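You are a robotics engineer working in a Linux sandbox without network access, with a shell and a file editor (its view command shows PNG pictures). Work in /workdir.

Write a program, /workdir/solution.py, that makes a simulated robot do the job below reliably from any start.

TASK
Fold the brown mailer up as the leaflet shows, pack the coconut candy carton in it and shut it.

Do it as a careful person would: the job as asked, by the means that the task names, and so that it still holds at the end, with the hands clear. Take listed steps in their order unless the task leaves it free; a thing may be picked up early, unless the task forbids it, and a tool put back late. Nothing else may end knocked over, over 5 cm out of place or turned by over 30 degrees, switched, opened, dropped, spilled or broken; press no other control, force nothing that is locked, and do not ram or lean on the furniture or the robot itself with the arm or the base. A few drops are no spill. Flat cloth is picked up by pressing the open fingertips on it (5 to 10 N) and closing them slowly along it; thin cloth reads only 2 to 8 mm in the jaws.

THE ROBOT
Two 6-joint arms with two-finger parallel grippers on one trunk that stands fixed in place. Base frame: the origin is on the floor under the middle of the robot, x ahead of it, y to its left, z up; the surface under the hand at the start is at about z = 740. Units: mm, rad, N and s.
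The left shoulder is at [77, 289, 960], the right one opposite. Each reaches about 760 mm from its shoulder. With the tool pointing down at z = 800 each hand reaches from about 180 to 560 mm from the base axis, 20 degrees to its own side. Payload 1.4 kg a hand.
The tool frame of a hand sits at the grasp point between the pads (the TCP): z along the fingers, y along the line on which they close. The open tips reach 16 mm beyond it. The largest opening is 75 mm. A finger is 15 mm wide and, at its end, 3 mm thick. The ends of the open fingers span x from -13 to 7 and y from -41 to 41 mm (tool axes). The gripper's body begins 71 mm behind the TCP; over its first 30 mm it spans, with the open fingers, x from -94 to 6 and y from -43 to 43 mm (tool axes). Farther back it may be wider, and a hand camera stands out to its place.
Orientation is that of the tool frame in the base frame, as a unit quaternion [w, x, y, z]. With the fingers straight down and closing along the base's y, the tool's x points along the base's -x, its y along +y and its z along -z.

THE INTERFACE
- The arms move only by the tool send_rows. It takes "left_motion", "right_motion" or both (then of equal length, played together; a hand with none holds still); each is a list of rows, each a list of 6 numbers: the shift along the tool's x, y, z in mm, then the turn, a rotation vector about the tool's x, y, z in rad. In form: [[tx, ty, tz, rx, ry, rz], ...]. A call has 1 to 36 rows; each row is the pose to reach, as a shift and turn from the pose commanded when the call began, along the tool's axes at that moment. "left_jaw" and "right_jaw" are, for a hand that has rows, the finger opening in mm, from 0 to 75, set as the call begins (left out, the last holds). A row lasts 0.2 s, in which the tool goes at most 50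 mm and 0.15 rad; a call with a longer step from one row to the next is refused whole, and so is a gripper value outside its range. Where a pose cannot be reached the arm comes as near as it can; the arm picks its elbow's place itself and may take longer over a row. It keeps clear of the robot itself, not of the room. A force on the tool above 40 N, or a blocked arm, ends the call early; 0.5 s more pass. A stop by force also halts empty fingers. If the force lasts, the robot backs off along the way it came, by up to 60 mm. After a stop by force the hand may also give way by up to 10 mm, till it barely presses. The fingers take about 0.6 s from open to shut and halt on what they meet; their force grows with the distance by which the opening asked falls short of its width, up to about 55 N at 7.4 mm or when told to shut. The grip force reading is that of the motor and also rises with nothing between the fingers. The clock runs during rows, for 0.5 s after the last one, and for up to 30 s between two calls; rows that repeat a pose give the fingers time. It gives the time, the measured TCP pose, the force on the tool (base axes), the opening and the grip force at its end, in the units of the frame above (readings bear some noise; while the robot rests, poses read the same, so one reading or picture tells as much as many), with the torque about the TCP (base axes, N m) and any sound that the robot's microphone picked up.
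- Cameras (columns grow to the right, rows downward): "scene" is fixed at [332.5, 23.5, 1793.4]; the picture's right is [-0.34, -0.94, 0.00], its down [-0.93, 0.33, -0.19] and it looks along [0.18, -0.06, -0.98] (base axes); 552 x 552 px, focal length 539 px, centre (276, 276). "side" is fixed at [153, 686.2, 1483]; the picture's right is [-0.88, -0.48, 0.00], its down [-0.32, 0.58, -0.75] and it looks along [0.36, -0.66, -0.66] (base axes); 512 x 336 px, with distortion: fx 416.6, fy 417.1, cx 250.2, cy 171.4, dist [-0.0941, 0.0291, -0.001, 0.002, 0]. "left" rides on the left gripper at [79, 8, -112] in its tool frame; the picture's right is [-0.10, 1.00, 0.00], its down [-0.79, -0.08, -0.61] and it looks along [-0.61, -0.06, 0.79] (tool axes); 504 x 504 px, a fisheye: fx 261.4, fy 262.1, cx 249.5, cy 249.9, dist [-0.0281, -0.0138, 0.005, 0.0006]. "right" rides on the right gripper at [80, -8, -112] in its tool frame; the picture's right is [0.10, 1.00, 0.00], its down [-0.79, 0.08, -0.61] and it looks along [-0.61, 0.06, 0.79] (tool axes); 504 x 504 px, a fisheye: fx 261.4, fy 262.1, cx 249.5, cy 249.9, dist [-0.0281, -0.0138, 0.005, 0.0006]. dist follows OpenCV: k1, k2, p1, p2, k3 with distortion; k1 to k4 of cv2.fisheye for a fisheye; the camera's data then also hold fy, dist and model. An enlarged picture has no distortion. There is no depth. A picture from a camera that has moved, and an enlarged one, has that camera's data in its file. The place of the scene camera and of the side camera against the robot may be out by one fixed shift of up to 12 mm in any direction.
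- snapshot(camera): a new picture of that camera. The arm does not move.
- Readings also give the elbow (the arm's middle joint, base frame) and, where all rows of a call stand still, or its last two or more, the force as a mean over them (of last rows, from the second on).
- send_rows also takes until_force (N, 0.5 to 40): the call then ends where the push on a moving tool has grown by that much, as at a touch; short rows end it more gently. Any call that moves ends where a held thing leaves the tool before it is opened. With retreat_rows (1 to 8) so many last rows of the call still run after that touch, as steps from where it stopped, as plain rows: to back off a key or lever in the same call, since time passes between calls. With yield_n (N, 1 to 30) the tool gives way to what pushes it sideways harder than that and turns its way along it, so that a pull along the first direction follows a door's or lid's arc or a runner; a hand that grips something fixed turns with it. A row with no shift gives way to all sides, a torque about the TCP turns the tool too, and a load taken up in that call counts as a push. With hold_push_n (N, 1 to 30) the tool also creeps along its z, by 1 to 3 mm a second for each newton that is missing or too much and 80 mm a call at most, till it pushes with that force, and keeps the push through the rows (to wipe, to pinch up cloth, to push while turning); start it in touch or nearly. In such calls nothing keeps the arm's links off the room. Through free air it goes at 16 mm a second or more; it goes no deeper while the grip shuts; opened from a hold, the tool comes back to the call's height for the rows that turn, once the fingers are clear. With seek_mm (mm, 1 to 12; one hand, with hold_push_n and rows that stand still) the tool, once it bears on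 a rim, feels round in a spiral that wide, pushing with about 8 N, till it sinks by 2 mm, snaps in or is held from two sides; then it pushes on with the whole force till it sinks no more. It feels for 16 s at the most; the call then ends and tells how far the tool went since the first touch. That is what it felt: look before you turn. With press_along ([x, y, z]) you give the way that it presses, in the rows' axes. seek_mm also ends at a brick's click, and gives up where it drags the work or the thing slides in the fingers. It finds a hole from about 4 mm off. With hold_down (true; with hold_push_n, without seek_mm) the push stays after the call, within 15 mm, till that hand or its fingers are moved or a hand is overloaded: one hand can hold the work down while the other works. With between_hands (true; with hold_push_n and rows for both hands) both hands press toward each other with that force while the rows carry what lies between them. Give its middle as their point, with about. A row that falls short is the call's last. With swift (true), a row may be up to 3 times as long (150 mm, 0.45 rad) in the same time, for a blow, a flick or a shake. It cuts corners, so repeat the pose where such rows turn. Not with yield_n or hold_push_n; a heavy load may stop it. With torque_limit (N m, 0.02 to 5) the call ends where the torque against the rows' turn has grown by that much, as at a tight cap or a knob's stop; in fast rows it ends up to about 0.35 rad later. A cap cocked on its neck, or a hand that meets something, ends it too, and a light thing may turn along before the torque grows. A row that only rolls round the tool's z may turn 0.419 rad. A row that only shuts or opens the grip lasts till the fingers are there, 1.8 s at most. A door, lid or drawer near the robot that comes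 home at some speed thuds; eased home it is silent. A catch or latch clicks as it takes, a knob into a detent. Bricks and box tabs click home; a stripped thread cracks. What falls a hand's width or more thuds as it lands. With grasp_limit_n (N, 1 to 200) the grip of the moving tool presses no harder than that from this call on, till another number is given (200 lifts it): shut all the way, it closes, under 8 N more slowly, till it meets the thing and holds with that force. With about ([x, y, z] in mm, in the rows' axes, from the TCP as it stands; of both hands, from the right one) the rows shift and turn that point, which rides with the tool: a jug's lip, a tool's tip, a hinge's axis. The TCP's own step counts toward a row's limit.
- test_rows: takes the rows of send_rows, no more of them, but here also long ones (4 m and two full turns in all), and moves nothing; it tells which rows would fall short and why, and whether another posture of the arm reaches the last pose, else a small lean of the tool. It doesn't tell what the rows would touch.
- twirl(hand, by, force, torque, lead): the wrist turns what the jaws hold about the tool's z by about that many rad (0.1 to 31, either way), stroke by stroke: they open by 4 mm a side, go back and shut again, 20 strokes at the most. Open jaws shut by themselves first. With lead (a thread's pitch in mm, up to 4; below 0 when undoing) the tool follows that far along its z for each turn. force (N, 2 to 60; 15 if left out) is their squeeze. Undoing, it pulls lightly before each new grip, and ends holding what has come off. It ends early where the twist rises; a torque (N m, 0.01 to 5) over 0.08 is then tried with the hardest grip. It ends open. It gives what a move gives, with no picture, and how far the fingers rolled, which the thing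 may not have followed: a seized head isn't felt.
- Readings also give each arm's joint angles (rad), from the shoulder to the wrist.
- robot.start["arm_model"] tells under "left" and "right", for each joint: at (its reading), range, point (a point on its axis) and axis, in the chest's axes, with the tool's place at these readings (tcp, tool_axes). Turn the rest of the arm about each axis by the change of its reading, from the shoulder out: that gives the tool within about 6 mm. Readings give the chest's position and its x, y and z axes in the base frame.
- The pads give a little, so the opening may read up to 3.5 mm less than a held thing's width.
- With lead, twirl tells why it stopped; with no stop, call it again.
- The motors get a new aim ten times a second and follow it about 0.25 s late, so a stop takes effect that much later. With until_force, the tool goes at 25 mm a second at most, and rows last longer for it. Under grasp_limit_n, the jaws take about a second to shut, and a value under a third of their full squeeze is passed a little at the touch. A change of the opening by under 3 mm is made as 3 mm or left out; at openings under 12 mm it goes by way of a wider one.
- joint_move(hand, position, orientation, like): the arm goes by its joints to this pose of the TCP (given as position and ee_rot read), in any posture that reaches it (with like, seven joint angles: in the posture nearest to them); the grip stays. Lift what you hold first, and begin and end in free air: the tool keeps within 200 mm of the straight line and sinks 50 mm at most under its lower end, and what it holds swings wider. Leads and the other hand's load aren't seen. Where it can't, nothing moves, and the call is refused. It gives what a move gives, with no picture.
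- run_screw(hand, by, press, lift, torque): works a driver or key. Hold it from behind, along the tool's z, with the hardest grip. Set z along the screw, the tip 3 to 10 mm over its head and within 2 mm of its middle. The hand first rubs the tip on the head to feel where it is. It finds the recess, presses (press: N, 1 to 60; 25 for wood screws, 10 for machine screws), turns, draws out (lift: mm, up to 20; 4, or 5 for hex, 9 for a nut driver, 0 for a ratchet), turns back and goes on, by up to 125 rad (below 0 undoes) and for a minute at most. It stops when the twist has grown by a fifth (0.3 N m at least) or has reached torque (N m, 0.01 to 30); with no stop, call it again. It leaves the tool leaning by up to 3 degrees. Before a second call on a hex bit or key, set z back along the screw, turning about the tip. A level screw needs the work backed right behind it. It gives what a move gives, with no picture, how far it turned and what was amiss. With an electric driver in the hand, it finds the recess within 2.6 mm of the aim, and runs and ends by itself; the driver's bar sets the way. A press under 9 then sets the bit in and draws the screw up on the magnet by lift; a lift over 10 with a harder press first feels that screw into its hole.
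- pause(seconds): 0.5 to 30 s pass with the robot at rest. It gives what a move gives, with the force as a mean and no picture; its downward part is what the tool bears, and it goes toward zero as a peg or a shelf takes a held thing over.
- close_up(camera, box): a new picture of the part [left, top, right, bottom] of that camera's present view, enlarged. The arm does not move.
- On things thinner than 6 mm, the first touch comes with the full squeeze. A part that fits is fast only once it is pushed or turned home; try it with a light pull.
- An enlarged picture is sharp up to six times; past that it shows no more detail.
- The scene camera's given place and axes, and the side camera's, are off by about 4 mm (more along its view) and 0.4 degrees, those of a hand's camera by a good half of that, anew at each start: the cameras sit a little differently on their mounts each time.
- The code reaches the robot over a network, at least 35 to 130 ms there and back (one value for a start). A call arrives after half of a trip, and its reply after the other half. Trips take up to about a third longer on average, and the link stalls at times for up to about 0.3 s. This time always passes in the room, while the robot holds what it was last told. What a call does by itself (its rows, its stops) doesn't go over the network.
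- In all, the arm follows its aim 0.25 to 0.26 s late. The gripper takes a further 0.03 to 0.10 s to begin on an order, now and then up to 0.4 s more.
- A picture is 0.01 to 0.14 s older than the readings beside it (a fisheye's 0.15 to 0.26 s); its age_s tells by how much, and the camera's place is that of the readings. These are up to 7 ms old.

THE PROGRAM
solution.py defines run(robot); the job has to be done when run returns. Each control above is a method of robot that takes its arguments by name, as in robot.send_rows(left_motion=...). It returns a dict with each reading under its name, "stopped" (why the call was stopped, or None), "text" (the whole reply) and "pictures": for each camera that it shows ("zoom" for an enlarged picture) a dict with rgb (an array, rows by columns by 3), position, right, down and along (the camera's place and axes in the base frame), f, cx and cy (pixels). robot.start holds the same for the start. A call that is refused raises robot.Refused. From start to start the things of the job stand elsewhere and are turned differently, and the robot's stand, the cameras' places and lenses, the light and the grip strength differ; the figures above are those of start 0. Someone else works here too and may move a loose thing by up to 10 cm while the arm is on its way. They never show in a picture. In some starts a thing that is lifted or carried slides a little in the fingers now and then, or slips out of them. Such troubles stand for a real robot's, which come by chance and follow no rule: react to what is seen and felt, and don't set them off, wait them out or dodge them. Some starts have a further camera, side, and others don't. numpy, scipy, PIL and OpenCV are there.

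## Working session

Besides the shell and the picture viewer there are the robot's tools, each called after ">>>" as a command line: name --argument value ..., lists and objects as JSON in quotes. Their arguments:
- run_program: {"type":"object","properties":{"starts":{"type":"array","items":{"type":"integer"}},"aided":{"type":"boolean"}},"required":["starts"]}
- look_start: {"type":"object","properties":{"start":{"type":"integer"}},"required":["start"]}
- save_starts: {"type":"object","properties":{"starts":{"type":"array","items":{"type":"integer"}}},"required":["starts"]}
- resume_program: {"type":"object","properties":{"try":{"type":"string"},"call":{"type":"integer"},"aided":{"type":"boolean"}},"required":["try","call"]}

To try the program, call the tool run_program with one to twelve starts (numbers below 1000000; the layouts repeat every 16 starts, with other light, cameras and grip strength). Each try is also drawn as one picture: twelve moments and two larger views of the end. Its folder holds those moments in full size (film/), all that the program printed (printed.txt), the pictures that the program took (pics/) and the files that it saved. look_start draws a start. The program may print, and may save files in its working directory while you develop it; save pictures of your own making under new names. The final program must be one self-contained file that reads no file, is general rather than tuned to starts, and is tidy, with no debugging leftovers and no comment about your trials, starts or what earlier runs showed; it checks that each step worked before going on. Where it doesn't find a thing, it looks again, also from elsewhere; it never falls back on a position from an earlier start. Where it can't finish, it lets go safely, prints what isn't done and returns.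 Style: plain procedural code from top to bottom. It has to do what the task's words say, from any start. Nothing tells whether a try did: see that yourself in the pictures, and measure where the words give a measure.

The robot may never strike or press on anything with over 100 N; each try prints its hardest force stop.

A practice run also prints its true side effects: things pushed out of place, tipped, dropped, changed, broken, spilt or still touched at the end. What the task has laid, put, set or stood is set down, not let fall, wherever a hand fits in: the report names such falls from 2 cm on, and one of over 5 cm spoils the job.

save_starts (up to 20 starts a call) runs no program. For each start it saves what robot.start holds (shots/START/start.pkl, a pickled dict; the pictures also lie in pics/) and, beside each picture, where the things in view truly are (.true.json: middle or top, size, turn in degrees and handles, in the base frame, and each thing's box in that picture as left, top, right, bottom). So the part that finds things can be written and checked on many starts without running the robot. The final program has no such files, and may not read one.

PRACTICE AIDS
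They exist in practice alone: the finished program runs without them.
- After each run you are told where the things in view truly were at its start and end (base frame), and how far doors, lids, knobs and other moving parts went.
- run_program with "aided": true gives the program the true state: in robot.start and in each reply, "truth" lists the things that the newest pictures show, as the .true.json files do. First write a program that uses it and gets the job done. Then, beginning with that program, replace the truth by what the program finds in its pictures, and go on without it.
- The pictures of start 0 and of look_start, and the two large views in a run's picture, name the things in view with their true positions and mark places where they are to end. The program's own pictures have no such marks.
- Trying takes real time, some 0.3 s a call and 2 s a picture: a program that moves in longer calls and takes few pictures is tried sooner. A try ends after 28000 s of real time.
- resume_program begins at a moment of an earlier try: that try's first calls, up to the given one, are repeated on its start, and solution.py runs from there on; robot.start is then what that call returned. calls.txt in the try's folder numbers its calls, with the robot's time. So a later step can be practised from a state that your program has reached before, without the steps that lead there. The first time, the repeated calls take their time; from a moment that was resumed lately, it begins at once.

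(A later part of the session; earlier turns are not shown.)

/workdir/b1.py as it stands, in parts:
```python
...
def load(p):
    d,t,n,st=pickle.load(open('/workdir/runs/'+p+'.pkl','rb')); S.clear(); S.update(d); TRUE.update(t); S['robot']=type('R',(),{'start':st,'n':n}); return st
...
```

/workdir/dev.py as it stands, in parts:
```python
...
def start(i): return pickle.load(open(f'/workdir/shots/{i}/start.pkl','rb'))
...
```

```bash
cd /workdir && cat src/55_place.py src/60_fold.py
```

```text
# ---------------------------------------------------------------- laying the blank where both hands can work on it

BLANK_MIDDLE = np.array([0, 70, BOARD])
ON_BOARD = cv2.erode((CHART >= 0).astype(np.uint8), np.ones((21, 21))) > 0


def easy_pose(hand, p, lean=22, roll=-80):
    """A pose with the fingertips at p and the wrist leaning toward the arm's own shoulder."""
    toward = toward_shoulder(hand, p)
    return frame(p, attitude(toward, lean, toward + SIDE[hand] * roll))


def blank_goal():
    return flat_pose(np.clip(S["edge"] + 85, 410, 450), 0, 0, S["table"])


def stroke(hand, spots, share, twist):
    """From where to where a pressed fingertip goes to take the blank that share of its way; it follows only by half."""
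    start, end = carry(S["box"], BLANK_MIDDLE), carry(blank_goal(), BLANK_MIDDLE)
    for spot in spots:
        here = carry(S["box"], spot)
        move = start + (end - start) * share + about("z", twist * share) @ (here - start) - here
        track = spot + np.linspace(-0.5, 0.8, 12)[:, None] * (move @ S["box"][:3, :3] @ about("z", twist * share / 2))
        ends = np.array([here - 0.5 * move, here + 1.5 * move])
        if (ON_BOARD[tuple(np.clip(track[:, :2] + 300, 0, 599).astype(int).T)].all() and ends[:, 0].min() > max(S["edge"] + 12, 270)
                and all(posture(hand, easy_pose(hand, p)) is not None for p in ends)):
            return ends
    return None


def plan_strokes():
    """Strokes of both hands, which also turn the blank; while it lies too far off for that, a stroke of one."""
    start, end = carry(S["box"], BLANK_MIDDLE), carry(blank_goal(), BLANK_MIDDLE)
    spots, twist = FACES[::4, 1:] + BOARD / 2 * UP, np.clip(wrap(-yaw_of(S["box"])), -40, 40)
    for share in (1, 0.75, 0.55, 0.4) if np.linalg.norm(end - start) < 90 else ():
        outward = {h: SIDE[h] * (carry(S["box"], spots) - start)[:, 1] for h in HANDS}
        ways = {h: stroke(h, spots[np.argsort(-outward[h])[:np.sum(outward[h] > 50)]], share, twist) for h in HANDS}
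        if all(w is not None for w in ways.values()) and (ways["left"] - ways["right"])[:, 1].min() > 220:
            return ways
    hand = "left" if start[1] > 0 else "right"
    for share in (1, 0.75, 0.55, 0.4, 0.25):
        way = stroke(hand, sorted(spots, key=lambda p: np.linalg.norm(p - (0, 40, 0)))[:20], share, 0)
        if way is not None:
            return {hand: way}
    raise Failed("the blank lies out of reach")


def slide_blank():
    ways = plan_strokes()
    poses = {h: [easy_pose(h, p) for p in np.linspace(*w, 14)] for h, w in ways.items()}
    drags = {h: 3 * (w[-1] - w[0]) / (np.linalg.norm(w[-1] - w[0]) + 1) for h, w in ways.items()}
    swing(0, **{h: posture(h, raised(p[0], 45), 20) for h, p in poses.items()})
    glide_both({h: [raised(p[0], 20), raised(p[0], 6)] for h, p in poses.items()})
    glide_both({h: [raised(p[0], 3), p[0], (p[0], -5 * UP)] + [(T, drags[h] - 5 * UP) for T in p + p[-1:] * 2]
                + [p[-1], raised(p[-1], 45)] for h, p in poses.items()})


def place_blank():
    """Lay the blank before the robot, with its lid to the left."""
    for _ in range(14):
        step_aside(*HANDS)
        survey()
        see_mailer("left")
        if abs(wrap(yaw_of(S["box"]))) < 5 and apart(S["box"], blank_goal())[0] < 14:
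            return
        slide_blank()
    raise Failed("the blank would not slide into place")


def centre_blank():
    """Draw a blank that is already partly folded back to its place, should it have left it."""
    R = attitude(-110, 35, 180)
    for _ in range(5):
        here, move = carry(S["box"], (0, 0, 4)), (blank_goal() - S["box"])[:3, 3]
        if np.linalg.norm(move) < 35:
            return
        move *= min(1, 50 / np.linalg.norm(move))
        start, end, drag = frame(here - 0.5 * move, R), frame(here + 1.5 * move, R), 3 * move / np.linalg.norm(move) - 5 * UP
        step_aside("left")
        glide("right", raised(start, 120), jaw=0)
        press_on("right", start, 5)
        glide("right", (start, drag), (end, drag), end, raised(end, 120), mm=12)
        S["box"] = frame(S["box"][:3, 3] + move, S["box"][:3, :3])
        inspect("right")


# ---------------------------------------------------------------- handling the mailer

FLEX = 0.42


def on_box(p, R):
    return S["box"] @ frame(p, R)


def box_push(force):
    return S["box"][:3, :3] @ np.asarray(force, float)


def tip_on_box(hand):
    return (inverse(S["box"]) @ tip(hand))[:3, 3]


def felt(hand):
    """Where the fingertips are in the mailer's frame while they push: the links bend more than the motors read."""
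    return carry(inverse(S["box"]), tip(hand)[:3, 3] - FLEX * S["push"][hand])


def press_on(hand, T, newtons):
    """Come down on the board from a little above it, and keep it pressed to the table."""
    glide(hand, raised(T, 7), mm=25)
    settle(hand, 2)
    glide(hand, T, (T, -newtons * UP), mm=4)


def let_up(hand, mm=15):
    T = aim(hand)
    glide(hand, T, raised(T, mm), mm=20)


def swung(name, degrees):
    return panel_poses(np.eye(4), {**S["folds"], name: degrees})[name]


def about_crease(name, p):
    """The distance of a point in the mailer's frame from a panel's crease, and its angle round that crease."""
    _, (x, y), (u, v), _ = PANELS[name]
    p = carry(inverse(swung(name, 0)), p)
    out, up = (p[0] - x) * u + (p[1] - y) * v, p[2] - BOARD / 2
    return np.hypot(out, up), np.degrees(np.arctan2(up, out))


def pry_front(lean, preload, top):
    """Lift the front wall off the table with a finger's pad that bears on its edge. Tells whether it came along."""
    R, down, spot, out = attitude(-90, lean, 180), -4 * UP, np.array([-25, -116, BOARD / 2]), heading(-90)
    gap = 5.2 / np.sin(np.radians(lean))
    corner = -gap / 2 * np.cos(np.radians(lean)) * out + 1.9 * UP

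    def edge(degrees, off=0):
        return on_box(carry(swung("front", degrees), spot + off * out) + corner, R)

    def lifted(degrees, share=1):
        force = 5.3 * min(1, degrees / 12) * UP - preload * out
        return edge(degrees), share * box_push(swung("front", degrees)[:3, :3] @ force)

    glide("right", raised(edge(0, 25), 50), raised(edge(0, 9), 15), raised(edge(0, 7), 5), jaw=gap)
    settle("right", 1.5)
    work("right", edge(0, 7), (edge(0, 7), down), *[(edge(0), down - box_push(n * out)) for n in (3, preload + 1)], mm=4)
    note("edge %d" % lean, "right")
    work("right", *[lifted(a) for a in np.arange(0, top + 1, 3)])
    for more in (3, 6, 9):
        if about_crease("front", felt("right") - corner)[1] < 19:
            work("right", lifted(top + more))
    rest(2)
    reached = about_crease("front", felt("right") - corner)[1]
    note("pried %.0f %.0f" % about_crease("front", felt("right") - corner), "right")
    work("right", lifted(0.8 * top, 0.7), lifted(0.6 * top, 0.4), edge(0.4 * top), edge(0.4 * top, 14))
    glide("right", raised(edge(0.4 * top, 30), 50))
    return 17.5 < reached < top + 20


def push_over(hand, name, spot, lean, first, last):
    """Push a flap round its crease with the fingertips on its outer face, and hold it there till the crease has set."""
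    out = np.degrees(np.arctan2(*PANELS[name][2][::-1]))
    length, behind = about_crease(name, (*spot, -3))

    def station(degrees, force):
        T = swung(name, degrees)
        return on_box(carry(T, (*spot, -3)), attitude(out, lean(degrees), 180)), box_push(force * T[:3, 2])

    def resisting(degrees):
        return np.interp(degrees, [60, 100, 130, 148], [0.26, 0.18, 0.2, 0.45]) / length * 1000

    steps = np.linspace(first, last - 3, int((last - first) / 8) + 2)
    work(hand, *[station(a, resisting(a) * min(1, (a - first) / (20 + first / 3))) for a in steps])
    force, goal = resisting(last - 3), last - 3
    for _ in range(6):
        now = about_crease(name, felt(hand))[1] - behind
        note("pushed %.1f %.1f" % (now, force), hand)
        if now > last - 1.5:
            break
        force += 0.3 * np.radians(goal - now) * length
        goal = last
        work(hand, station(last, force))
    rest(4)
    note("held %.1f" % (about_crease(name, felt(hand))[1] - behind), hand)
    work(hand, *[station(last * s, min(force, resisting(130)) * max(0, s - 0.6) * 2.5) for s in (0.9, 0.8, 0.7, 0.6, 0.59 - 15 / length / np.radians(last))])


def sided(hand, toward, lean, camera):
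    """An attitude given for the right hand, mirrored for the left."""
    return attitude(toward, lean, camera) if hand == "right" else attitude(180 - toward, lean, 180 - camera)


def on_side(hand, x, y, z):
    return np.array([-SIDE[hand] * x, y, z])


def grip_front(hand):
    T = on_box(on_side(hand, 45, -59, 30), sided(hand, 0, 30, 0))
    over = frame(T[:3, 3] + box_push((0, -np.tan(np.radians(90 - S["folds"]["front"])) * 45, 0)), T[:3, :3])
    glide(hand, raised(over, 50), jaw=45)
    glide(hand, over, mm=20)
    settle(hand, 2)
    glide(hand, T, T, T, T, jaw=0, grasp_limit_n=200)
    note("grip %.1f" % S["reply"][hand + "_finger_gap"], hand)
    if not 1 < S["reply"][hand + "_finger_gap"] < 5:
        raise Stopped("the front wall is not in the fingers")
    S["holder"], S["folds"]["front"] = hand, 90


def fold_ear(hand, wall, last):
    name = f"{hand} {wall} ear"
    spot, attitudes = {"back": ((128, 77, -5), [(0, -5, 60, -95), (60, -5, 62, -95), (95, -15, 62, -105), (150, -40, 57, -130)]),
                       "front": ((128, -81, -5), [(0, -25, 40, -25), (60, -10, 40, -10), (150, 0, 40, 0)])}[wall]
    spot, attitudes = on_side(hand, *spot), np.array(attitudes)
    length, behind = about_crease(name, carry(swung(name, 0), spot))

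    def station(degrees, force=0):
        T = swung(name, degrees)
        R = sided(hand, *[np.interp(degrees, attitudes[:, 0], column) for column in attitudes.T[1:]])
        return on_box(carry(T, spot), R), box_push(force * T[:3, 2])

    first = S["folds"][name] - 22
    A = station(first)[0]
    glide(hand, frame(A[:3, 3] + box_push(on_side(hand, 45, -10, 65)), A[:3, :3]), frame(A[:3, 3] + box_push(on_side(hand, 35, 0, 20)), A[:3, :3]), A, jaw=0)
    settle(hand, 2)
    note("behind", hand)
    work(hand, *[station(a, np.interp(a - first, [15, 35, 150], [0, 2.3, 1.4])) for a in np.linspace(first, last, 16)[1:]])
    note("pushed %.0f %.1f" % (about_crease(name, felt(hand))[0], about_crease(name, felt(hand))[1] - behind), hand)
    rest(4)
    note("held", hand)
    work(hand, *[station(a) for a in np.linspace(last, 0.59 * last - 25, 6)[1:]])
    A = aim(hand)
    glide(hand, frame(A[:3, 3] + box_push(on_side(hand, 60, 0, 70)), A[:3, :3]))


def raise_side(hand):
    holder, name = OTHER[hand], hand + " outer"
    H, pivot = aim(holder), S["box"] @ frame(on_side(hand, -93, 0, 0))
    tilted = raised(pivot @ frame(R=about("y", 6.5 * SIDE[hand])) @ inverse(pivot) @ H, 4)
    R = sided(hand, -15, 60, -105)
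    glide(hand, on_box(on_side(hand, 245, -10, 70), R), on_box(on_side(hand, 235, -10, 14), R), jaw=0)
    glide(holder, H, tilted, tilted)
    settle(hand, 2)
    note("tilted", holder)
    glide(hand, on_box(on_side(hand, 195, 0, 13), R), mm=15)
    glide(holder, H, H, (H, -12 * UP), mm=3, degrees=2)
    note("under", hand)

    def station(degrees, force):
        T = swung(name, degrees)
        R = sided(hand, -15, np.interp(degrees, [20, 90], [60, 40]), -105)
        return on_box(carry(T, on_side(hand, 190, 0, -3)), R), box_push(force * T[:3, 2])

    work(hand, *[station(a, 2) for a in np.linspace(14, 96, 12)])
    rest(4)
    note("held", hand)
    work(hand, *[station(a, 0) for a in np.linspace(90, 40, 5)])
    glide(hand, on_box(on_side(hand, 220, -10, 90), sided(hand, -15, 45, -105)))


def roll_side(hand):
    """Roll the inner wall over and pinch both walls together. Tells whether they lay as close as the slots hold them."""
    R = sided(hand, -90, 25, -90)

    def station(x, z, fx=0, fz=0, gap=58):
        return on_box(on_side(hand, x + gap / 2, 0, z), R), box_push(on_side(hand, fx, 0, fz))

    glide(hand, station(195, 120), station(185, 85), jaw=58)
    settle(hand, 2)
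    arc = [station(90 - 38 * np.sin(u) + 4 * np.cos(u), 60 + 38 * np.cos(u) + 3 * np.sin(u), -2.5 * np.cos(u), -4 * np.sin(u))
           for u in np.radians([20, 45, 70, 90])]
    work(hand, station(150, 88, -1), station(125, 95, -2), station(98, 100, -2.5), *arc, mm=12)
    note("roll", hand)
    work(hand, station(52, 48, 1, -4), mm=6)
    note("down", hand)
    glide(hand, station(55, 38, 1, -3, 45), station(55, 26, 1, -2, 45), jaw=45, mm=6)
    tilted = about("y", 9 * SIDE[hand]) @ R

    def astride(x, z, force):
        return on_box(on_side(hand, x, 0, z), tilted), -force * UP

    glide(hand, *[astride(81, 20, 1)] * 3, jaw=30)
    note("astride", hand)
    glide(hand, *[astride(*v) for v in ((86, 20, 2), (89, 20, 6), (90, 19, 12), (90, 18, 18), (90, 17, 22), (90, 17, 22),
                                        (90, 17, 22), (90, 16, 24))], jaw=0, grasp_limit_n=36)
    note("pinch %.1f %.1f" % (S["reply"][hand + "_finger_gap"], S["reply"][hand + "_grip_force"]), hand)
    caught = 8 < S["reply"][hand + "_finger_gap"] < 13.5
    glide(hand, astride(90, 21, 6))
    glide(hand, *[astride(90, 21, 3)] * 3, astride(88, 80, 0), jaw=40, grasp_limit_n=200)
    note("open", hand)
    return caught


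def seat_side(hand):
    def station(z, force=0):
        return on_box(on_side(hand, 80, 0, z), sided(hand, -10, 55, -100)), -force * UP

    glide(hand, raised(aim(hand), 15), station(95), station(75), jaw=0)
    settle(hand, 1.5)
    glide(hand, station(63), station(63, 24), station(63, 24), mm=4)
    note("seated", hand)
    glide(hand, station(63), station(95))


def let_go():
    hand, S["holder"] = S["holder"], None
    if hand:
        T = aim(hand)
        glide(hand, T, T, T, raised(T, 70), jaw=45)
        inspect(hand)


def inspect(hand, *worked, out=215, high=160):
    """Bring the open hand beside the mailer, from where its camera sees all of it, and look."""
    x, y, z = S["box"][:3, 3]
    T = frame((np.clip(x - 70, 330, 430), y + SIDE[hand] * out, z + high), attitude(SIDE[hand] * 120, 46, SIDE[hand] * 130))
    glide(hand, T, jaw=75)
    if hand in S["adrift"]:
        jump(hand, S["aim"][hand])
    see_mailer(hand, *worked)


def move_box(hand, goal):
    start, held = S["box"], inverse(S["box"]) @ aim(hand)
    glide(hand, *[blend(start, goal, s) @ held for s in np.linspace(0, 1, int(np.degrees(apart(start, goal)[1]) / 5) + 2)[1:]])
    S["box"] = goal


def stand_lid(hand):
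    R = sided(hand, -10, 60, -100)

    def station(degrees, out=0, force=0):
        return on_box(carry(swung("back", degrees), on_side(hand, 108 + out, 172, -4)), R), box_push((0, -force, 0))

    first = S["folds"]["back"] - 10
    glide(hand, raised(station(first + 15, 75)[0], 25), station(first, 50), station(first), jaw=0)
    glide(hand, station(first + 10, 0, 0.3), station(94, 0, 0.8), mm=10)
    glide(hand, station(70), station(70, 50), raised(station(90, 80)[0], 25))


def shifted(T, hand, x, y, z):
    return frame(T[:3, 3] + box_push(on_side(hand, x, y, z)), T[:3, :3])
```

```bash
cd /workdir && cat src/65_walls.py src/70_shut.py src/80_run.py src/90_dev.py
```

```text
# ---------------------------------------------------------------- the walls

def require(worked, what):
    if not worked:
        raise Failed(what)


def loosen_front():
    """Crease the front wall till it stays well off the table: first a little, with a hard push on its edge, then further."""
    inspect("right")
    centre_blank()
    hold, creased = on_box((-25, -5, 4), attitude(105, 38, 190)), False
    glide("left", raised(hold, 130), raised(hold, 36), jaw=0)
    press_on("left", hold, 23)
    see_mailer("right")
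    if apart(on_box((-25, -5, 4), np.eye(3)), hold)[0] > 15:
        raise Stopped("the blank has left its place")
    for lean in (9, 15) * 4:
        if S["folds"]["front"] >= 18:
            break
        if creased or S["folds"]["front"] > 8:
            pry_front(15, 7, 51)
            creased = False
        else:
            creased = pry_front(lean, 17 if lean < 12 else 16, 21)
        inspect("right", *["front"] * (not creased))
    let_up("left", 130)
    require(S["folds"]["front"] >= 18, "the front wall would not come off the table")


def seesaw():
    """Pressing the front wall flat lifts the far end of the blank, so that the left fingers get under it."""
    low, steep, front = attitude(90, 60, 180), attitude(-90, 15, 180), S["folds"]["front"]

    def on_front(degrees, above=4):
        return on_box(carry(swung("front", degrees), (-25, -101, above)), steep)

    glide("left", *[on_box(p, about("z", 10) @ low) for p in ((-30, 322, 110), (-28, 310, 70), (-28, 310, 22))], jaw=0)
    glide("right", raised(on_front(front, 20), 30), on_front(front, 20), jaw=0)
    settle("right", 2)
    glide("right", *[on_front(a) for a in np.linspace(front, 0, 4)], (on_front(0), -5 * UP), mm=8)
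    note("seesaw", "right")
    glide("left", on_box((-25, 258, 20), low))
    settle("left", 2)
    glide("right", *[on_front(a) for a in np.linspace(0, front, 4)], on_front(front, 30), mm=10)


def fold_back():
    """Lever the back wall over by the lid, then crease it hard with a push on the wall itself."""
    inspect("right", "back")
    centre_blank()
    if S["folds"]["back"] < 45:
        seesaw()
    hold, low = on_box((-25, -30, 4), attitude(-90, 46, 180)), attitude(90, 65, 180)
    glide("right", raised(hold, 45), jaw=0)
    press_on("right", hold, 20)
    if S["folds"]["back"] < 45:
        push_over("left", "back", (-25, 258), lambda a: np.interp(a, [60, 120], [60, 45]), 6, 122)
        glide("left", on_box((-50, 290, 195), attitude(100, 50, 175)))
    inspect("left", "back", out=300, high=190)
    if S["folds"]["back"] >= 45:
        wall = swung("back", S["folds"]["back"])
        glide("left", on_box(carry(wall, (-25, 200, -70)), low), on_box(carry(wall, (-25, 108, -18)), low), jaw=0)
        settle("left", 2)
        push_over("left", "back", (-25, 108), lambda a: np.interp(a, [80, 148], [65, 25]), S["folds"]["back"] - 8, 148)
        glide("left", on_box((-60, 200, 150), low))
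        inspect("left", "back")
    let_up("right", 45)
    glide("right", on_box((-25, -140, 70), attitude(-90, 58, 180)))
    require(S["folds"]["back"] > 76, "the back wall would not stay up")


def fold_front():
    inspect("right", "front")
    centre_blank()
    hold, low, high = on_box((-32, 12, 4), attitude(180, 8, 180)), attitude(-90, 58, 180), attitude(95, 15, 175)
    glide("left", on_box((-118, 140, 190), high), on_box((-115, -15, 190), high), raised(hold, 130), raised(hold, 25), jaw=0)
    press_on("left", hold, 12)
    see_mailer("right")
    if apart(on_box((-32, 12, 4), np.eye(3)), hold)[0] > 10:
        raise Stopped("the blank has left its place")
    first = S["folds"]["front"] - 12
    glide("right", on_box((-25, -150, 60), low), on_box((-25, -135, 16), low), on_box(carry(swung("front", first), (-25, -107, -3)), low), jaw=0)
    settle("right", 2)
    push_over("right", "front", (-25, -107), lambda a: np.interp(a, [40, 90], [58, 68]), first, 148)
    glide("right", raised(aim("right"), 10), on_box((-25, -150, 90), attitude(-90, 50, 180)))
    let_up("left", 85)
    inspect("right", "front")
    if S["folds"]["front"] < 76:
        raise Stopped("the front wall would not stay up")
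    for hand in HANDS:
        S["folds"].update({hand + " front ear": -11, hand + " back ear": -8})


def hold_with(hand, y=0):
    """Take the front wall with that hand, and hold the mailer down before the robot with its lid to the far side."""
    goal = flat_pose(440, y, -90, S["table"])
    if S["holder"] != hand:
        let_go()
        grip_front(hand)
    elif apart(S["box"], goal)[0] < 15 and apart(S["box"], goal)[1] < 0.07:
        return
    move_box(hand, goal)
    settle(hand, 1.5)
    glide(hand, (aim(hand), -10 * UP))
    inspect(OTHER[hand])


def hold_at(y):
    """Make sure that the mailer stands at its place, that far to the left."""
    goal = flat_pose(440, y, -90, S["table"])
    if apart(S["box"], goal)[0] > 20 or apart(S["box"], goal)[1] > 0.09:
        hold_with(S["holder"] or "right", y)


def fold_ears(hand):
    hold_with(OTHER[hand])
    for wall, last in (("back", 155), ("front", 150)):
        name = f"{hand} {wall} ear"
        for more in (0, 3, 6):
            if S["folds"][name] < 82:
                fold_ear(hand, wall, last + more)
                inspect(hand, name)
        require(S["folds"][name] >= 82, f"the {name} would not stay in")


def stand_side(hand):
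    hold_with(OTHER[hand])
    inspect(hand, f"{hand} front ear", f"{hand} back ear", hand + " outer")
    if S["folds"][hand + " outer"] < 35:
        fold_ears(hand)
        raise_side(hand)
        inspect(hand, hand + " outer")
        require(S["folds"][hand + " outer"] >= 35, f"the {hand} side wall would not come up")


def lock_side(hand):
    """Roll the inner wall into the mailer and press its tabs into the slots, where they click."""
    hold_with(OTHER[hand])
    rolled = {hand + " outer": 89.5, hand + " top": 93.6, hand + " inner": 85.7}
    if S["folds"]["back"] < 83:
        stand_lid(hand)
        inspect(hand)
    S["clicks"] = 0
    caught = roll_side(hand)
    S["folds"].update(rolled)
    inspect(hand, hand + " outer")
    if not caught or S["folds"][hand + " outer"] < 80:
        inspect(hand, *rolled)
        raise Failed(f"the {hand} inner wall would not roll in")
    S["folds"].update(rolled)
    for _ in range(3):
        seat_side(hand)
        if S["clicks"]:
            break
    fixed = dict(rolled, **{hand + " front ear": 89.5, hand + " back ear": 89.5})
    if S["locked"]:
        fixed.update(front=90.5, back=90)
    S["folds"].update(fixed)
    inspect(hand, hand + " outer")
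    require(S["folds"][hand + " outer"] >= 80, f"the {hand} inner wall would not lock")
    S["folds"].update(fixed)
    S["locked"] |= set(fixed)


# ---------------------------------------------------------------- the lid

def fold_tuck():
    """Grip the tuck and bend the lid back under it; no further than needed, since its spring will keep the lid shut."""
    hold_with("left")
    z = -heading(48)

    def station(lid, tuck, out=0, force=0):
        T = panel_poses(S["box"], dict(S["folds"], lid=lid, tuck=tuck))["tuck"]
        pull = box_push(force * swung("lid", lid)[:3, 2])
        return T @ frame((50, 255, BOARD / 2) - out * z, np.array([heading(-42), UP, z]).T), pull

    lid, tuck = max(S["folds"]["lid"], -3), S["folds"]["tuck"] + 4
    glide("right", station(lid, tuck + 18, 90), station(lid, tuck + 8, 50), jaw=50)
    settle("right", 2)
    glide("right", station(lid, tuck), mm=15)
    settle("right", 1.5)
    glide("right", *[station(lid, tuck)] * 4, jaw=0)
    note("gripped %.1f" % S["reply"]["right_finger_gap"], "right")
    if S["reply"]["right_finger_gap"] < 1:
        raise Stopped("the tuck is not in the fingers")
    work("right", *[station(-43 * s ** 1.6, tuck + (119 - tuck) * s, 0, -3.5 * s) for s in np.linspace(0, 1, 18)[1:]])
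    note("folded", "right")
    rest(3)
    note("held", "right")
    work("right", *[station(a, 68 - a) for a in np.linspace(-43, 0, 6)[1:]], station(8, 60, 0, 2))
    note("back", "right")
    rest(1)
    glide("right", station(-5, 67))
    glide("right", *[station(-5, 67)] * 3, station(-5, 64, 60), jaw=30)
    inspect("right", "tuck")
    require(S["folds"]["tuck"] > 52, "the tuck would not stay folded")


def fold_wing(hand):
    """Sweep the wing round with the front finger till the rear one is behind the lid, then pinch the wing onto the lid."""
    hold_with(OTHER[hand])

    def station(lid, x, y, fx=0, fy=0, gap=66, slant=12):
        """The front finger's tip that far from the wing's crease, outward and backward."""
        R, p = sided(hand, -slant, 72, -slant), carry(swung("lid", lid), on_side(hand, 82 + x, 168, BOARD / 2 - y))
        return on_box(p + R[:, 1] * np.sign(R[1, 1]) * gap / 2, R), box_push(on_side(hand, fx, fy, 0))

    # The slanted finger first bears on the wing's edge, which folds the wing and leaves the lid where it is.
    lid, wing = S["folds"]["lid"], S["folds"][hand + " wing"]
    sweep = {0: (lid, 37, 15, 0, 0, 66, 45), 12: (3, 37, 4, -3.5, -3, 66, 45), 25: (6, 33, -7, -3.5, -3, 66, 45),
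             38: (6, 28, -16, -3.5, -3, 66, 45), 50: (6, 21, -24, -3.5, -3, 66, 42), 70: (4, 12, -30, -4, -2, 66, 27),
             90: (0, 2, -31, -4.5, -0.5, 66, 12)}
    sweep = [v for angle, v in sweep.items() if angle > min(wing, 80) - 14]
    _, x, y, _, _, _, slant = sweep[0]
    glide(hand, raised(station(lid, x + 80, y, slant=slant)[0], 30), station(lid, x + 45, y + 12, slant=slant),
          station(lid, x + 6, y + 10, slant=slant), jaw=66)
    settle(hand, 2)
    work(hand, *[station(*v) for v in sweep])
    note("half", hand)
    work(hand, station(-10, -8, -25, -4, 0.5), station(-15, -18, -21, -4, 1.5), station(-17, -28, -18, -3.5, 2))
    note("round", hand)
    glide(hand, *[station(-12, -30, -17, -3.5, 1, 32)] * 3, jaw=32)
    note("narrow", hand)
    glide(hand, *[station(-10, -31, -8, -3, 0, 9)] * 4, jaw=9)
    note("pinched %.1f %.1f" % (S["reply"][hand + "_finger_gap"], S["reply"][hand + "_grip_force"]), hand)
    rest(2.5)
    T = station(-10, -31, -8, gap=9)[0]
    glide(hand, T, T, T, shifted(T, hand, 30, -15, 10), shifted(T, hand, 100, -25, 30), jaw=75)
    inspect(hand, hand + " wing")
    require(S["folds"][hand + " wing"] > 87, f"the {hand} wing would not stay folded")


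def hold_side(hand):
    """Press the mailer down by its edge, with one pad on top of the side wall and the other fingertip against it."""
    def station(x, z, inward=0, down=0):
        return on_box(on_side(hand, x, -8, z), sided(hand, 0, 66, -90)), box_push(on_side(hand, -inward, 0, -down))

    glide(hand, station(150, 85), station(108, 59), jaw=17)
    settle(hand, 1.2)
    glide(hand, station(91, 58), station(91, 53), station(91, 53, 4, 20), mm=4)
    note("holds", hand)


def at_lid(lid, along, gap, pitch, closing=0, inward=0, off=0):
    """The right hand's rear finger lies on the lid, that far along it; the front one can bear on the tuck."""
    T = swung("lid", lid)
    R = about("x", pitch) @ attitude(0, np.interp(lid, [30, 52], [42, 25]), 0)
    p = carry(T, (5, 117 + along, -off)) - R[:, 1] * np.sign(R[1, 1]) * gap / 2
    return on_box(p, R), box_push(closing * T[:3, 2] - inward * T[:3, 1])


def lower_lid():
    """Spring the lid forward with the rear finger, press the tuck in with the front one, and bring both down."""
    def check(degrees):
        if tip_on_box("left")[2] < 32:
            raise Stopped("the left hand has slipped off the side wall")
        if about_crease("lid", felt("right"))[1] < degrees - 6:
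            raise Stopped("the lid is caught on its way down")

    rests = S["folds"]["lid"]
    lid, tilt = max(31, rests + 4), np.interp(S["folds"]["tuck"], [45, 65], [54, 45])
    first = at_lid(rests, 103, 75, max(0, rests - tilt), off=10)[0]
    glide("right", shifted(first, "right", 120, -30, 60), raised(first, 55), first, jaw=75)
    settle("right", 1.5)
    work("right", at_lid(max(rests, 8), 103, 75, max(-5, rests - tilt), 1), at_lid(lid, 104, 75, lid - tilt, 1.5), mm=10)
    note("sprung", "right")
    check(lid)
    glide("right", *[at_lid(lid, 104, 54, lid - tilt, 1.5)] * 2, jaw=54)
    note("touch", "right")
    work("right", at_lid(lid, 102, 51, lid - 38, 1, 3), at_lid(lid, 98, 48, lid - 29, 0.5, 4.5), mm=5)
    note("half", "right")
    glide("right", at_lid(lid, 98, 43, lid - 26, 0.5, 4.5), jaw=43)
    work("right", at_lid(lid + 1, 95, 42, lid - 18, 0.5, 5), at_lid(lid + 2, 92, 40, lid - 10, 0.5, 5), mm=5)
    note("engaged", "right")
    note("holds", "left")
    check(lid)
    glide("right", *[at_lid(lid + 3, 92, 37, lid - 9, 1, 4.5)] * 2, jaw=37)
    for part in ([42, 50], [57, 63, 67, 71]):
        work("right", *[at_lid(a, 99 - 0.17 * a, 36, 0.72 * a, 1.5, 4.5) for a in np.maximum(part, lid + 3)], mm=15)
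        note("lid %d" % part[-1], "right")
        check(part[-1])
    work("right", at_lid(72, 87, 36, 38, 4, 2), at_lid(73, 87, 36, 24, 5), at_lid(74, 87, 36, 10, 5))
    note("rolled", "right")
    note("holds", "left")


def shut_lid():
    """The left hand holds the mailer by a side wall while the right one lowers the lid; then the lid is pressed home."""
    if S["folds"]["lid"] < 66:
        if S["folds"]["lid"] < 10:
            hold_at(-35)
        let_go()
        inspect("left", "tuck")
        hold_side("left")
        inspect("right")
        checkpoint("held")
        lower_lid()
        T = aim("left")
        glide("left", T, shifted(T, "left", 25, 0, 10), shifted(T, "left", 90, 0, 60), jaw=24)
    else:
        glide("right", at_lid(62, 78, 56, 8, off=40), jaw=56)
    glide("right", *[at_lid(lid, 78, 56, 6, force) for lid, force in ((78, 6), (90, 7), (90, 14))], jaw=56, mm=8)
    note("pressed", "right")
    rest(6)
    T = aim("right")
    glide("right", T, raised(T, 70))
    seen = []
    for hand in HANDS[::-1]:
        S["folds"].update(lid=88, tuck=91)
        inspect(hand, "lid", "tuck")
        seen.append(S["folds"]["lid"])
    S["folds"]["lid"] = min(seen)
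    require(min(seen) > 86, "the lid would not stay shut")


# ---------------------------------------------------------------- the job

def put_down():
    """Take a carton that is still in the fingers back to where it was picked up."""
    if S["way back"] and holds_carton():
        carry_carton(*S["way back"][::-1])
    S["way back"] = []


def back_out(hand):
    T = aim(hand)
    glide(hand, T, T, T, jaw=min(75, S["reply"][hand + "_finger_gap"] + 25), grasp_limit_n=200)
    T = T @ frame((0, 0, -70))
    glide(hand, T, mm=20)
    glide(hand, raised(T, max(0, S["table"] + 190 - T[2, 3])), mm=20)


def clear_hands():
    """Take both hands off the work, from wherever they are, and park them at the sides."""
    order, S["holder"] = sorted(HANDS, key=lambda h: h == S["holder"]), None
    for action, *args in [(put_down,)] + [(back_out, h) for h in order] + [(step_aside, h) for h in order]:
        try:
            action(*args)
        except (Failed, S["robot"].Refused):
            continue
    for hand in order:
        jump(hand, aside(hand))


def attempt(step, *args):
    """Do a step, and do it again while it fails; after a step that was cut short, begin with free hands and a new look."""
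    reason, cut_short = None, False
    for _ in range(4):
        try:
            if cut_short:
                clear_hands()
                if S["folds"]["front"] > 8:
                    for hand in HANDS:
                        inspect(hand, out=300, high=190)
            return step(*args)
        except (Failed, S["robot"].Refused, ValueError) as why:
            reason, cut_short = why, type(why) is not Failed
            note("RETRY", type(why).__name__, why)
    raise Failed(reason)


STEPS = [("find the flat mailer", calibrate, 6),
         ("move the carton aside", park_carton),
         ("lay the flat mailer in reach", place_blank),
         ("measure its place", calibrate, 10),
         ("lift the front wall", loosen_front),
         ("fold the back wall up", fold_back),
         ("fold the front wall up", fold_front),
         ("fold the right ears in", fold_ears, "right"),
         ("fold the left ears in", fold_ears, "left"),
         ("stand the left wall up", stand_side, "left"),
         ("stand the right wall up", stand_side, "right"),
         ("lock the right wall", lock_side, "right"),
         ("lock the left wall", lock_side, "left"),
         ("pack the carton", pack_carton),
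         ("fold the tuck", fold_tuck),
         ("fold the right wing", fold_wing, "right"),
         ("fold the left wing", fold_wing, "left"),
         ("shut the lid", shut_lid)]


def begin(robot):
    S.update({"robot": robot, "reply": robot.start, "arm": {h: make_arm(robot.start, h) for h in HANDS},
              "sent": {}, "aim": {}, "lead": {}, "trim": {}, "push": {}, "adrift": set(), "clicks": 0,
              "table": 740.0, "scene": np.eye(4), "blanks": [], "views": {h: [] for h in HANDS}, "tips": {},
              "folds": dict.fromkeys(PANELS, 0.0), "locked": set(), "holder": None, "carton": None, "way back": []})
    for hand in HANDS:
        take_stock(hand, angles(hand))
    for hand in HANDS:
        jump(hand, aside(hand))


def run(robot):
    left = list(STEPS)
    try:
        begin(robot)
        while left:
            attempt(*left[0][1:])
            left.pop(0)
        step_aside(*HANDS)
    except (Failed, robot.Refused) as why:
        print("stopped:", why)
        try:
            clear_hands()
        except robot.Refused:
            print("the hands could not be parked")
    print("not done: " + ", ".join(step[0] for step in left) if left else "done: the mailer is folded, packed and shut")


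import pickle, time
np.set_printoptions(suppress=True, precision=1, linewidth=170)
TNAMES={'front wall':'front','back wall':'back','lid':'lid','tuck flap':'tuck','lid tuck':'tuck'}
for _h in HANDS: TNAMES.update({_h+' front ear':_h+' front ear',_h+' back ear':_h+' back ear',_h+' outer wall':_h+' outer',_h+' wall top':_h+' top',_h+' inner wall':_h+' inner',_h+' lid wing':_h+' wing'})
TRUE={'folds':{}}
class Counting:
    def __init__(s,robot,n=0): s.r=robot; s.n=n; s.start=robot.start; s.Refused=robot.Refused; s.read(robot.start)
    def read(s,r):
        for t in r.get('truth',[]):
            if 'now' in t and t['name'].startswith('brown mailer'):
                k=t['name'][13:]; TRUE['folds'][TNAMES.get(k,'tuck' if 'tuck' in k else k)]=t['now']
            elif t['name']=='brown mailer': TRUE['box']=t
            elif t['name']=='coconut candy carton': TRUE['carton']=t
    def __getattr__(s,k):
        def f(**a):
            s.n+=1; r=getattr(s.r,k)(**a); s.read(r)
            w=[l for l in r['text'].split('\n') if 'sound' in l.lower() or 'click' in l or 'thud' in l]
            if w: log('   HEARD',s.n,w)
            return r
        return f
_begin,_attempt=begin,attempt
DEV={'k':0}
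def begin(robot):
    st=None
    for f in sorted(__import__('glob').glob(RESUME)) if RESUME else []:
        d=pickle.load(open(f,'rb'))
        if abs(d[0]['reply']['time']-robot.start['time'])<3 and np.allclose(d[3]['pictures']['scene']['position'],[d[3]['pictures']['scene']['position']]) and np.allclose(d[0]['reply']['left_position']+d[0]['reply']['right_position'],list(robot.start['left_position'])+list(robot.start['right_position']),atol=2): st=d
    if RESUME:
        d,t,n,s0=st; S.update(d); S.setdefault('clicks',0); TRUE.update(t); S['robot']=Counting(robot,n); S['robot'].start=s0; S['reply']=robot.start; return
    _begin(Counting(robot)); S['stage']=0
def attempt(step,*args):
    DEV['k']+=1; k=DEV['k']
    if S['stage']>=k: return
    if k>STOP: raise Failed('stopped')
    log('## %d %s %s'%(k,step.__name__,args))
    try: _attempt(step,*args)
    except Failed as e:
        log('FAILED',e,S['robot'].n,TRUE.get('carton'),TRUE['folds']); raise
    if step is calibrate: set_gauge()
    S['stage']=k; checkpoint('s%d'%k)
    if step is shut_lid: log('END',TRUE.get('carton'),TRUE['folds'])
def checkpoint(name):
    pickle.dump(({k:v for k,v in S.items() if k not in('robot','fit')},TRUE,S['robot'].n,S['robot'].start),open(name+'.pkl','wb')); log('== %s call %d t %.0f'%(name,S['robot'].n,S['reply']['time']))
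def _tool(z, x):
    z = np.array(z, float); z /= np.linalg.norm(z); x = np.array(x, float); x -= z * (x @ z); x /= np.linalg.norm(x)
    return np.array([x, np.cross(z, x), z]).T
def _at(p, R, y=0):
    return S["box"] @ frame(p, R) @ frame((0, -y, 0))
def true_box():
    t = TRUE['box']; return TRUE.get('gauge',np.eye(4))@flat_pose(t["centre"][0], t["centre"][1], t["yaw"], 740)
SEEN={}
def note(tag,*rest):
    if len(rest)!=1 or rest[0] not in HANDS: log(tag,*rest); return
    h=rest[0]; t=TRUE.get('box'); ch={k:round(v) for k,v in TRUE['folds'].items() if abs(v-SEEN.get(k,0))>0.9}; SEEN.update(ch)
    short=lambda k:k.replace('right ','R').replace('left ','L').replace('front ear','fe').replace('back ear','be')
    b='%d,%d,%d %d'%(*t['centre'],t['yaw'])+(' tilt %d'%t['tilt'] if t['tilt'] else '') if t else ''
    if b==SEEN.get('box'): b=''
    else: SEEN['box']=b
    log(tag,h[0],'%.0f,%.0f,%.1f'%tuple(tip_on_box(h)),'F%.0f,%.0f,%.0f'%tuple(np.array(S["reply"][h+"_wrist_force"])@S["box"][:3,:3]),' '.join(f'{short(k)}={v}' for k,v in ch.items()),b)
def zoom(p=(0, 0, 30), mm=180, cam="scene"):
    c = S["robot"].start["pictures"][cam]
    P = carry(S["box"], p); u, v = project(c, camera_pose(c), P); r = mm * c["f"] / np.linalg.norm(P - c["position"])
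    H, W = c["rgb"].shape[:2]
    return S["robot"].close_up(camera=cam, box=[int(max(0, u - r)), int(max(0, v - r)), int(min(W, u + r)), int(min(H, v + r))])["pictures"]["zoom"]
def _lean(az,t):
    a,t=np.radians(az),np.radians(t);return np.array((-np.cos(a)*np.sin(t),-np.sin(a)*np.sin(t),-np.cos(t)))
def log(*a):
    with open('log.txt','a') as f: print(*a,file=f)
def set_gauge():
    if 'box' in TRUE:
        TRUE.pop('gauge',None); TRUE['gauge']=S['box']@inverse(true_box()); log('gauge',(S['box']-TRUE['gauge']@inverse(TRUE['gauge'])@inverse(TRUE['gauge'])@S['box'])[:3,3],round(yaw_of(TRUE['gauge']),1))
def record(hand,pics,worked,loose,box,folds,fit):
    short=lambda k:k.replace('right ','R').replace('left ','L').replace('front ear','fe').replace('back ear','be')
    d=dict(pics={k:{a:b for a,b in p.items() if a not in('edges','green')} for k,p in zip((hand,'scene'),pics)},box=S['box'],folds=dict(S['folds']),worked=worked,loose=loose,table=S['table'],est=(box,folds,fit))
    if 'box' in TRUE:
        d.update(true_box=true_box(),true_folds=dict(TRUE['folds']),carton=TRUE.get('carton')); e=inverse(true_box())@box
        t='err %.1f %.1f %.1f '%(e[0,3],e[1,3],yaw_of(e))+' '.join('%s %.0f/%.0f'%(short(n),folds[n],TRUE['folds'].get(n,0)) for n in loose if n in worked or abs(folds[n]-TRUE['folds'].get(n,0))>4)
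    else: t='%.0f,%.0f %.0f '%(box[0,3],box[1,3],yaw_of(box))+' '.join('%s %.0f'%(short(n),folds[n]) for n in loose if n in worked or abs(folds[n]-S['folds'][n])>4)
    pickle.dump(d,open('look%03d.pkl'%S['robot'].n,'wb')); note('look%d %.2f [%s]'%(S['robot'].n,fit,t),hand)
```

```bash
cd /workdir && cat dev.py && cat mk.sh && ls shots | tr '\n' ' ' && python - <<'E'
import pickle,glob,numpy as np
np.set_printoptions(suppress=True,precision=2)
for f in sorted(glob.glob('shots/*/start.pkl'),key=lambda f:int(f.split('/')[1])):
    s=pickle.load(open(f,'rb')); c=s['pictures']['scene']
    print(f.split('/')[1],np.round(c['position']),np.array(c['along']),round(c['f']),c['rgb'].shape[:2],'side' in s['pictures'] and np.round(s['pictures']['side']['position']))
E
ls runs | tail -12
```

```text
import glob,json,pickle
from PIL import Image
for _f in sorted(glob.glob('/workdir/src/*.py')): exec(compile(open(_f).read(),_f,'exec'))
def start(i): return pickle.load(open(f'/workdir/shots/{i}/start.pkl','rb'))
def loadpic(p):
    c=json.load(open(p+'.json')); c['rgb']=np.array(Image.open(p+'.png').convert('RGB'))
    for k in ('position','right','down','along'): c[k]=np.array(c[k])
    return c
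def sheet(ims,n,path='/workdir/v/a.png',size=None):
    if size: ims=[cv2.resize(i,(size,size*i.shape[0]//i.shape[1]),interpolation=cv2.INTER_AREA) for i in ims]
    h=max(i.shape[0] for i in ims);w=max(i.shape[1] for i in ims)
    W=np.zeros((h*((len(ims)+n-1)//n),w*n,3),np.uint8)
    for k,i in enumerate(ims): W[k//n*h:k//n*h+i.shape[0],k%n*w:k%n*w+i.shape[1]]=i
    Image.fromarray(W).save(path)
#!/bin/bash
# mk.sh [resume.pkl [stop stage]]
cd /workdir; cat src/*.py > solution.py
if [ -n "$1" ] && [ "$1" != "-" ]; then echo "RESUME='/workdir/runs/$1'" >> solution.py; else echo "RESUME=None" >> solution.py; fi
echo "STOP=${2:-99}" >> solution.py
python -m pyflakes solution.py 2>/dev/null | grep -v "imported but\|redefinition"; python -c "import ast;ast.parse(open('solution.py').read())"
0 1 10 11 12 13 14 15 16 17 18 19 2 20 21 22 23 24 25 26 27 28 29 3 30 31 4 47 5 6 63 7 79 8 9 95 0 [ 332.   24. 1793.] [ 0.18 -0.06 -0.98] 539 (552, 552) [ 153.  686. 1483.]
1 [ 187. -185. 1768.] [ 0.19  0.24 -0.95] 468 (552, 552) [-228. -691. 2253.]
2 [ 515. -383. 1768.] [-0.01  0.37 -0.93] 648 (552, 552) [ 446.  740. 1393.]
3 [ 593.  -24. 1875.] [-0.04 -0.08 -1.  ] 414 (552, 552) [ 213.  638. 1452.]
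4 [ 314.  173. 1863.] [ 0.19 -0.12 -0.97] 617 (552, 552) [ 134. -568. 1672.]
5 [ 332. -167. 1789.] [ 0.16  0.2  -0.97] 548 (552, 552) [ 522.  602. 1496.]
6 [  90.  -68. 1707.] [ 0.31  0.12 -0.94] 577 (552, 552) [ 336.  774. 1319.]
7 [ 398. -309. 1750.] [ 0.09  0.44 -0.9 ] 607 (552, 552) [-185.  847. 1546.]
8 [ 259. -106. 1774.] [ 0.12  0.16 -0.98] 426 (552, 552) [-119. -719. 2256.]
9 [ 252. -232. 1809.] [ 0.23  0.31 -0.92] 666 (552, 552) [-157. -819. 1703.]
10 [ 174. -148. 1789.] [ 0.36  0.09 -0.93] 526 (552, 552) [-275. 1134. 1874.]
11 [ 368. -199. 1738.] [ 0.21  0.13 -0.97] 620 (552, 552) [ 125.  565. 1417.]
12 [ 235. -130. 1696.] [ 0.19  0.22 -0.96] 597 (552, 552) [  44.  624. 1346.]
13 [ 330.  150. 1811.] [ 0.13 -0.21 -0.97] 439 (552, 552) [ 843. -470. 1620.]
14 [ 220.  -64. 1782.] [ 0.18  0.2  -0.96] 462 (552, 552) [  39. -636. 1852.]
15 [ 216.  798. 1366.] [ 0.33 -0.74 -0.58] 541 (552, 552) [ 638. -475. 1513.]
16 [ 307.   70. 1791.] [ 0.2  -0.11 -0.97] 535 (552, 552) [  13.  918. 1706.]
17 [ 720. -193. 1790.] [-0.19  0.38 -0.91] 698 (552, 552) [ 320. 1074. 1622.]
18 [ 268. -210. 1790.] [ 0.15  0.17 -0.97] 457 (552, 552) [ 514.  654. 1523.]
19 [ 296.  367. 1742.] [ 0.24 -0.31 -0.92] 497 (552, 552) [ 629. -563. 1481.]
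20 [ 159. -162. 2123.] [ 0.29  0.16 -0.95] 758 (552, 552) [ 216.  984. 1529.]
21 [ 320.  253. 2040.] [ 0.19 -0.17 -0.97] 758 (552, 552) [ 148. 1208. 1883.]
22 [ 260.  -35. 1753.] [ 0.11  0.07 -0.99] 531 (552, 552) [ 221.  955. 1659.]
23 [ 397.  -49. 1824.] [ 0.07  0.13 -0.99] 526 (552, 552) [ 520. -766. 1429.]
24 [ 159. -110. 1764.] [ 0.39  0.16 -0.91] 485 (552, 552) [-137. -643. 1805.]
25 [ 313. -145. 1840.] [ 0.17  0.22 -0.96] 666 (552, 552) [-198.  885. 1555.]
26 [ 399. -245. 1794.] [ 0.07  0.39 -0.92] 718 (552, 552) [ 236. -986. 2236.]
27 [ 449. -294. 1723.] [ 0.14  0.32 -0.94] 476 (552, 552) [ -60.  854. 1530.]
28 [ 233. -132. 1792.] [ 0.16  0.17 -0.97] 624 (552, 552) [ 837. -421. 1595.]
29 [ 219.  112. 1812.] [ 0.27 -0.09 -0.96] 514 (552, 552) [ 703. -741. 1420.]
30 [ 217.  223. 2150.] [ 0.18 -0.13 -0.98] 649 (552, 552) [-170.  959. 1571.]
31 [ 719.  -78. 1706.] [-0.3   0.28 -0.91] 520 (552, 552) [ 221.  702. 1490.]
47 [ 570.  -83. 1742.] [-0.14  0.26 -0.95] 493 (552, 552) [ -24. -156. 1582.]
63 [ 160.   22. 1719.] [ 0.31  0.1  -0.94] 541 (552, 552) [-175. -313. 1332.]
79 [ 638.  231. 1741.] [-0.2  -0.11 -0.97] 484 (552, 552) [  64.  873. 1767.]
95 [ 647.  152. 1747.] [-0.23  0.   -0.97] 554 (552, 552) [  41. -178. 1616.]
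057_start110
058_start110
059_start110
060_start110
061_start112
061_start113
061_start114
061_start117
061_start120
061_start122
061_start124
061_start127
```

>>> save_starts --starts '[124,127,200,201,202,203,204,205,206,207,208,209,210,211,212,213,214,215,216,217]'

```text
shots/124: start.pkl, pics/000_scene.true.json, pics/000_right.true.json, pics/000_left.true.json, pics/000_side.true.json
shots/127: start.pkl, pics/000_scene.true.json, pics/000_right.true.json, pics/000_left.true.json, pics/000_side.true.json
shots/200: start.pkl, pics/000_scene.true.json, pics/000_right.true.json, pics/000_left.true.json, pics/000_side.true.json
shots/201: start.pkl, pics/000_scene.true.json, pics/000_right.true.json, pics/000_left.true.json, pics/000_side.true.json
shots/202: start.pkl, pics/000_scene.true.json, pics/000_right.true.json, pics/000_left.true.json, pics/000_side.true.json
shots/203: start.pkl, pics/000_scene.true.json, pics/000_right.true.json, pics/000_left.true.json, pics/000_side.true.json
shots/204: start.pkl, pics/000_scene.true.json, pics/000_right.true.json, pics/000_left.true.json, pics/000_side.true.json
shots/205: start.pkl, pics/000_scene.true.json, pics/000_right.true.json, pics/000_left.true.json, pics/000_side.true.json
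shots/206: start.pkl, pics/000_scene.true.json, pics/000_right.true.json, pics/000_left.true.json, pics/000_side.true.json
shots/207: start.pkl, pics/000_scene.true.json, pics/000_right.true.json, pics/000_left.true.json, pics/000_side.true.json
shots/208: start.pkl, pics/000_scene.true.json, pics/000_right.true.json, pics/000_left.true.json, pics/000_side.true.json
shots/209: start.pkl, pics/000_scene.true.json, pics/000_right.true.json, pics/000_left.true.json, pics/000_side.true.json
shots/210: start.pkl, pics/000_scene.true.json, pics/000_right.true.json, pics/000_left.true.json, pics/000_side.true.json
shots/211: start.pkl, pics/000_scene.true.json, pics/000_right.true.json, pics/000_left.true.json, pics/000_side.true.json
shots/212: start.pkl, pics/000_scene.true.json, pics/000_right.true.json, pics/000_left.true.json, pics/000_side.true.json
shots/213: start.pkl, pics/000_scene.true.json, pics/000_right.true.json, pics/000_left.true.json, pics/000_side.true.json
shots/214: start.pkl, pics/000_scene.true.json, pics/000_right.true.json, pics/000_left.true.json, pics/000_side.true.json
shots/215: start.pkl, pics/000_scene.true.json, pics/000_right.true.json, pics/000_left.true.json, pics/000_side.true.json
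shots/216: start.pkl, pics/000_scene.true.json, pics/000_right.true.json, pics/000_left.true.json, pics/000_side.true.json
shots/217: start.pkl, pics/000_scene.true.json, pics/000_right.true.json, pics/000_left.true.json, pics/000_side.true.json
```

>>> save_starts --starts '[218,219,220,221,222,223,224,225,226,227,228,229,230,231,232,233,234,235,236,237]'

```text
shots/218: start.pkl, pics/000_scene.true.json, pics/000_right.true.json, pics/000_left.true.json, pics/000_side.true.json
shots/219: start.pkl, pics/000_scene.true.json, pics/000_right.true.json, pics/000_left.true.json, pics/000_side.true.json
shots/220: start.pkl, pics/000_scene.true.json, pics/000_right.true.json, pics/000_left.true.json, pics/000_side.true.json
shots/221: start.pkl, pics/000_scene.true.json, pics/000_right.true.json, pics/000_left.true.json, pics/000_side.true.json
shots/222: start.pkl, pics/000_scene.true.json, pics/000_right.true.json, pics/000_left.true.json, pics/000_side.true.json
shots/223: start.pkl, pics/000_scene.true.json, pics/000_right.true.json, pics/000_left.true.json, pics/000_side.true.json
shots/224: start.pkl, pics/000_scene.true.json, pics/000_right.true.json, pics/000_left.true.json, pics/000_side.true.json
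shots/225: start.pkl, pics/000_scene.true.json, pics/000_right.true.json, pics/000_left.true.json, pics/000_side.true.json
shots/226: start.pkl, pics/000_scene.true.json, pics/000_right.true.json, pics/000_left.true.json, pics/000_side.true.json
shots/227: start.pkl, pics/000_scene.true.json, pics/000_right.true.json, pics/000_left.true.json, pics/000_side.true.json
shots/228: start.pkl, pics/000_scene.true.json, pics/000_right.true.json, pics/000_left.true.json, pics/000_side.true.json
shots/229: start.pkl, pics/000_scene.true.json, pics/000_right.true.json, pics/000_left.true.json, pics/000_side.true.json
shots/230: start.pkl, pics/000_scene.true.json, pics/000_right.true.json, pics/000_left.true.json, pics/000_side.true.json
shots/231: start.pkl, pics/000_scene.true.json, pics/000_right.true.json, pics/000_left.true.json, pics/000_side.true.json
shots/232: start.pkl, pics/000_scene.true.json, pics/000_right.true.json, pics/000_left.true.json, pics/000_side.true.json
shots/233: start.pkl, pics/000_scene.true.json, pics/000_right.true.json, pics/000_left.true.json, pics/000_side.true.json
shots/234: start.pkl, pics/000_scene.true.json, pics/000_right.true.json, pics/000_left.true.json, pics/000_side.true.json
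shots/235: start.pkl, pics/000_scene.true.json, pics/000_right.true.json, pics/000_left.true.json, pics/000_side.true.json
shots/236: start.pkl, pics/000_scene.true.json, pics/000_right.true.json, pics/000_left.true.json, pics/000_side.true.json
shots/237: start.pkl, pics/000_scene.true.json, pics/000_right.true.json, pics/000_left.true.json, pics/000_side.true.json
```

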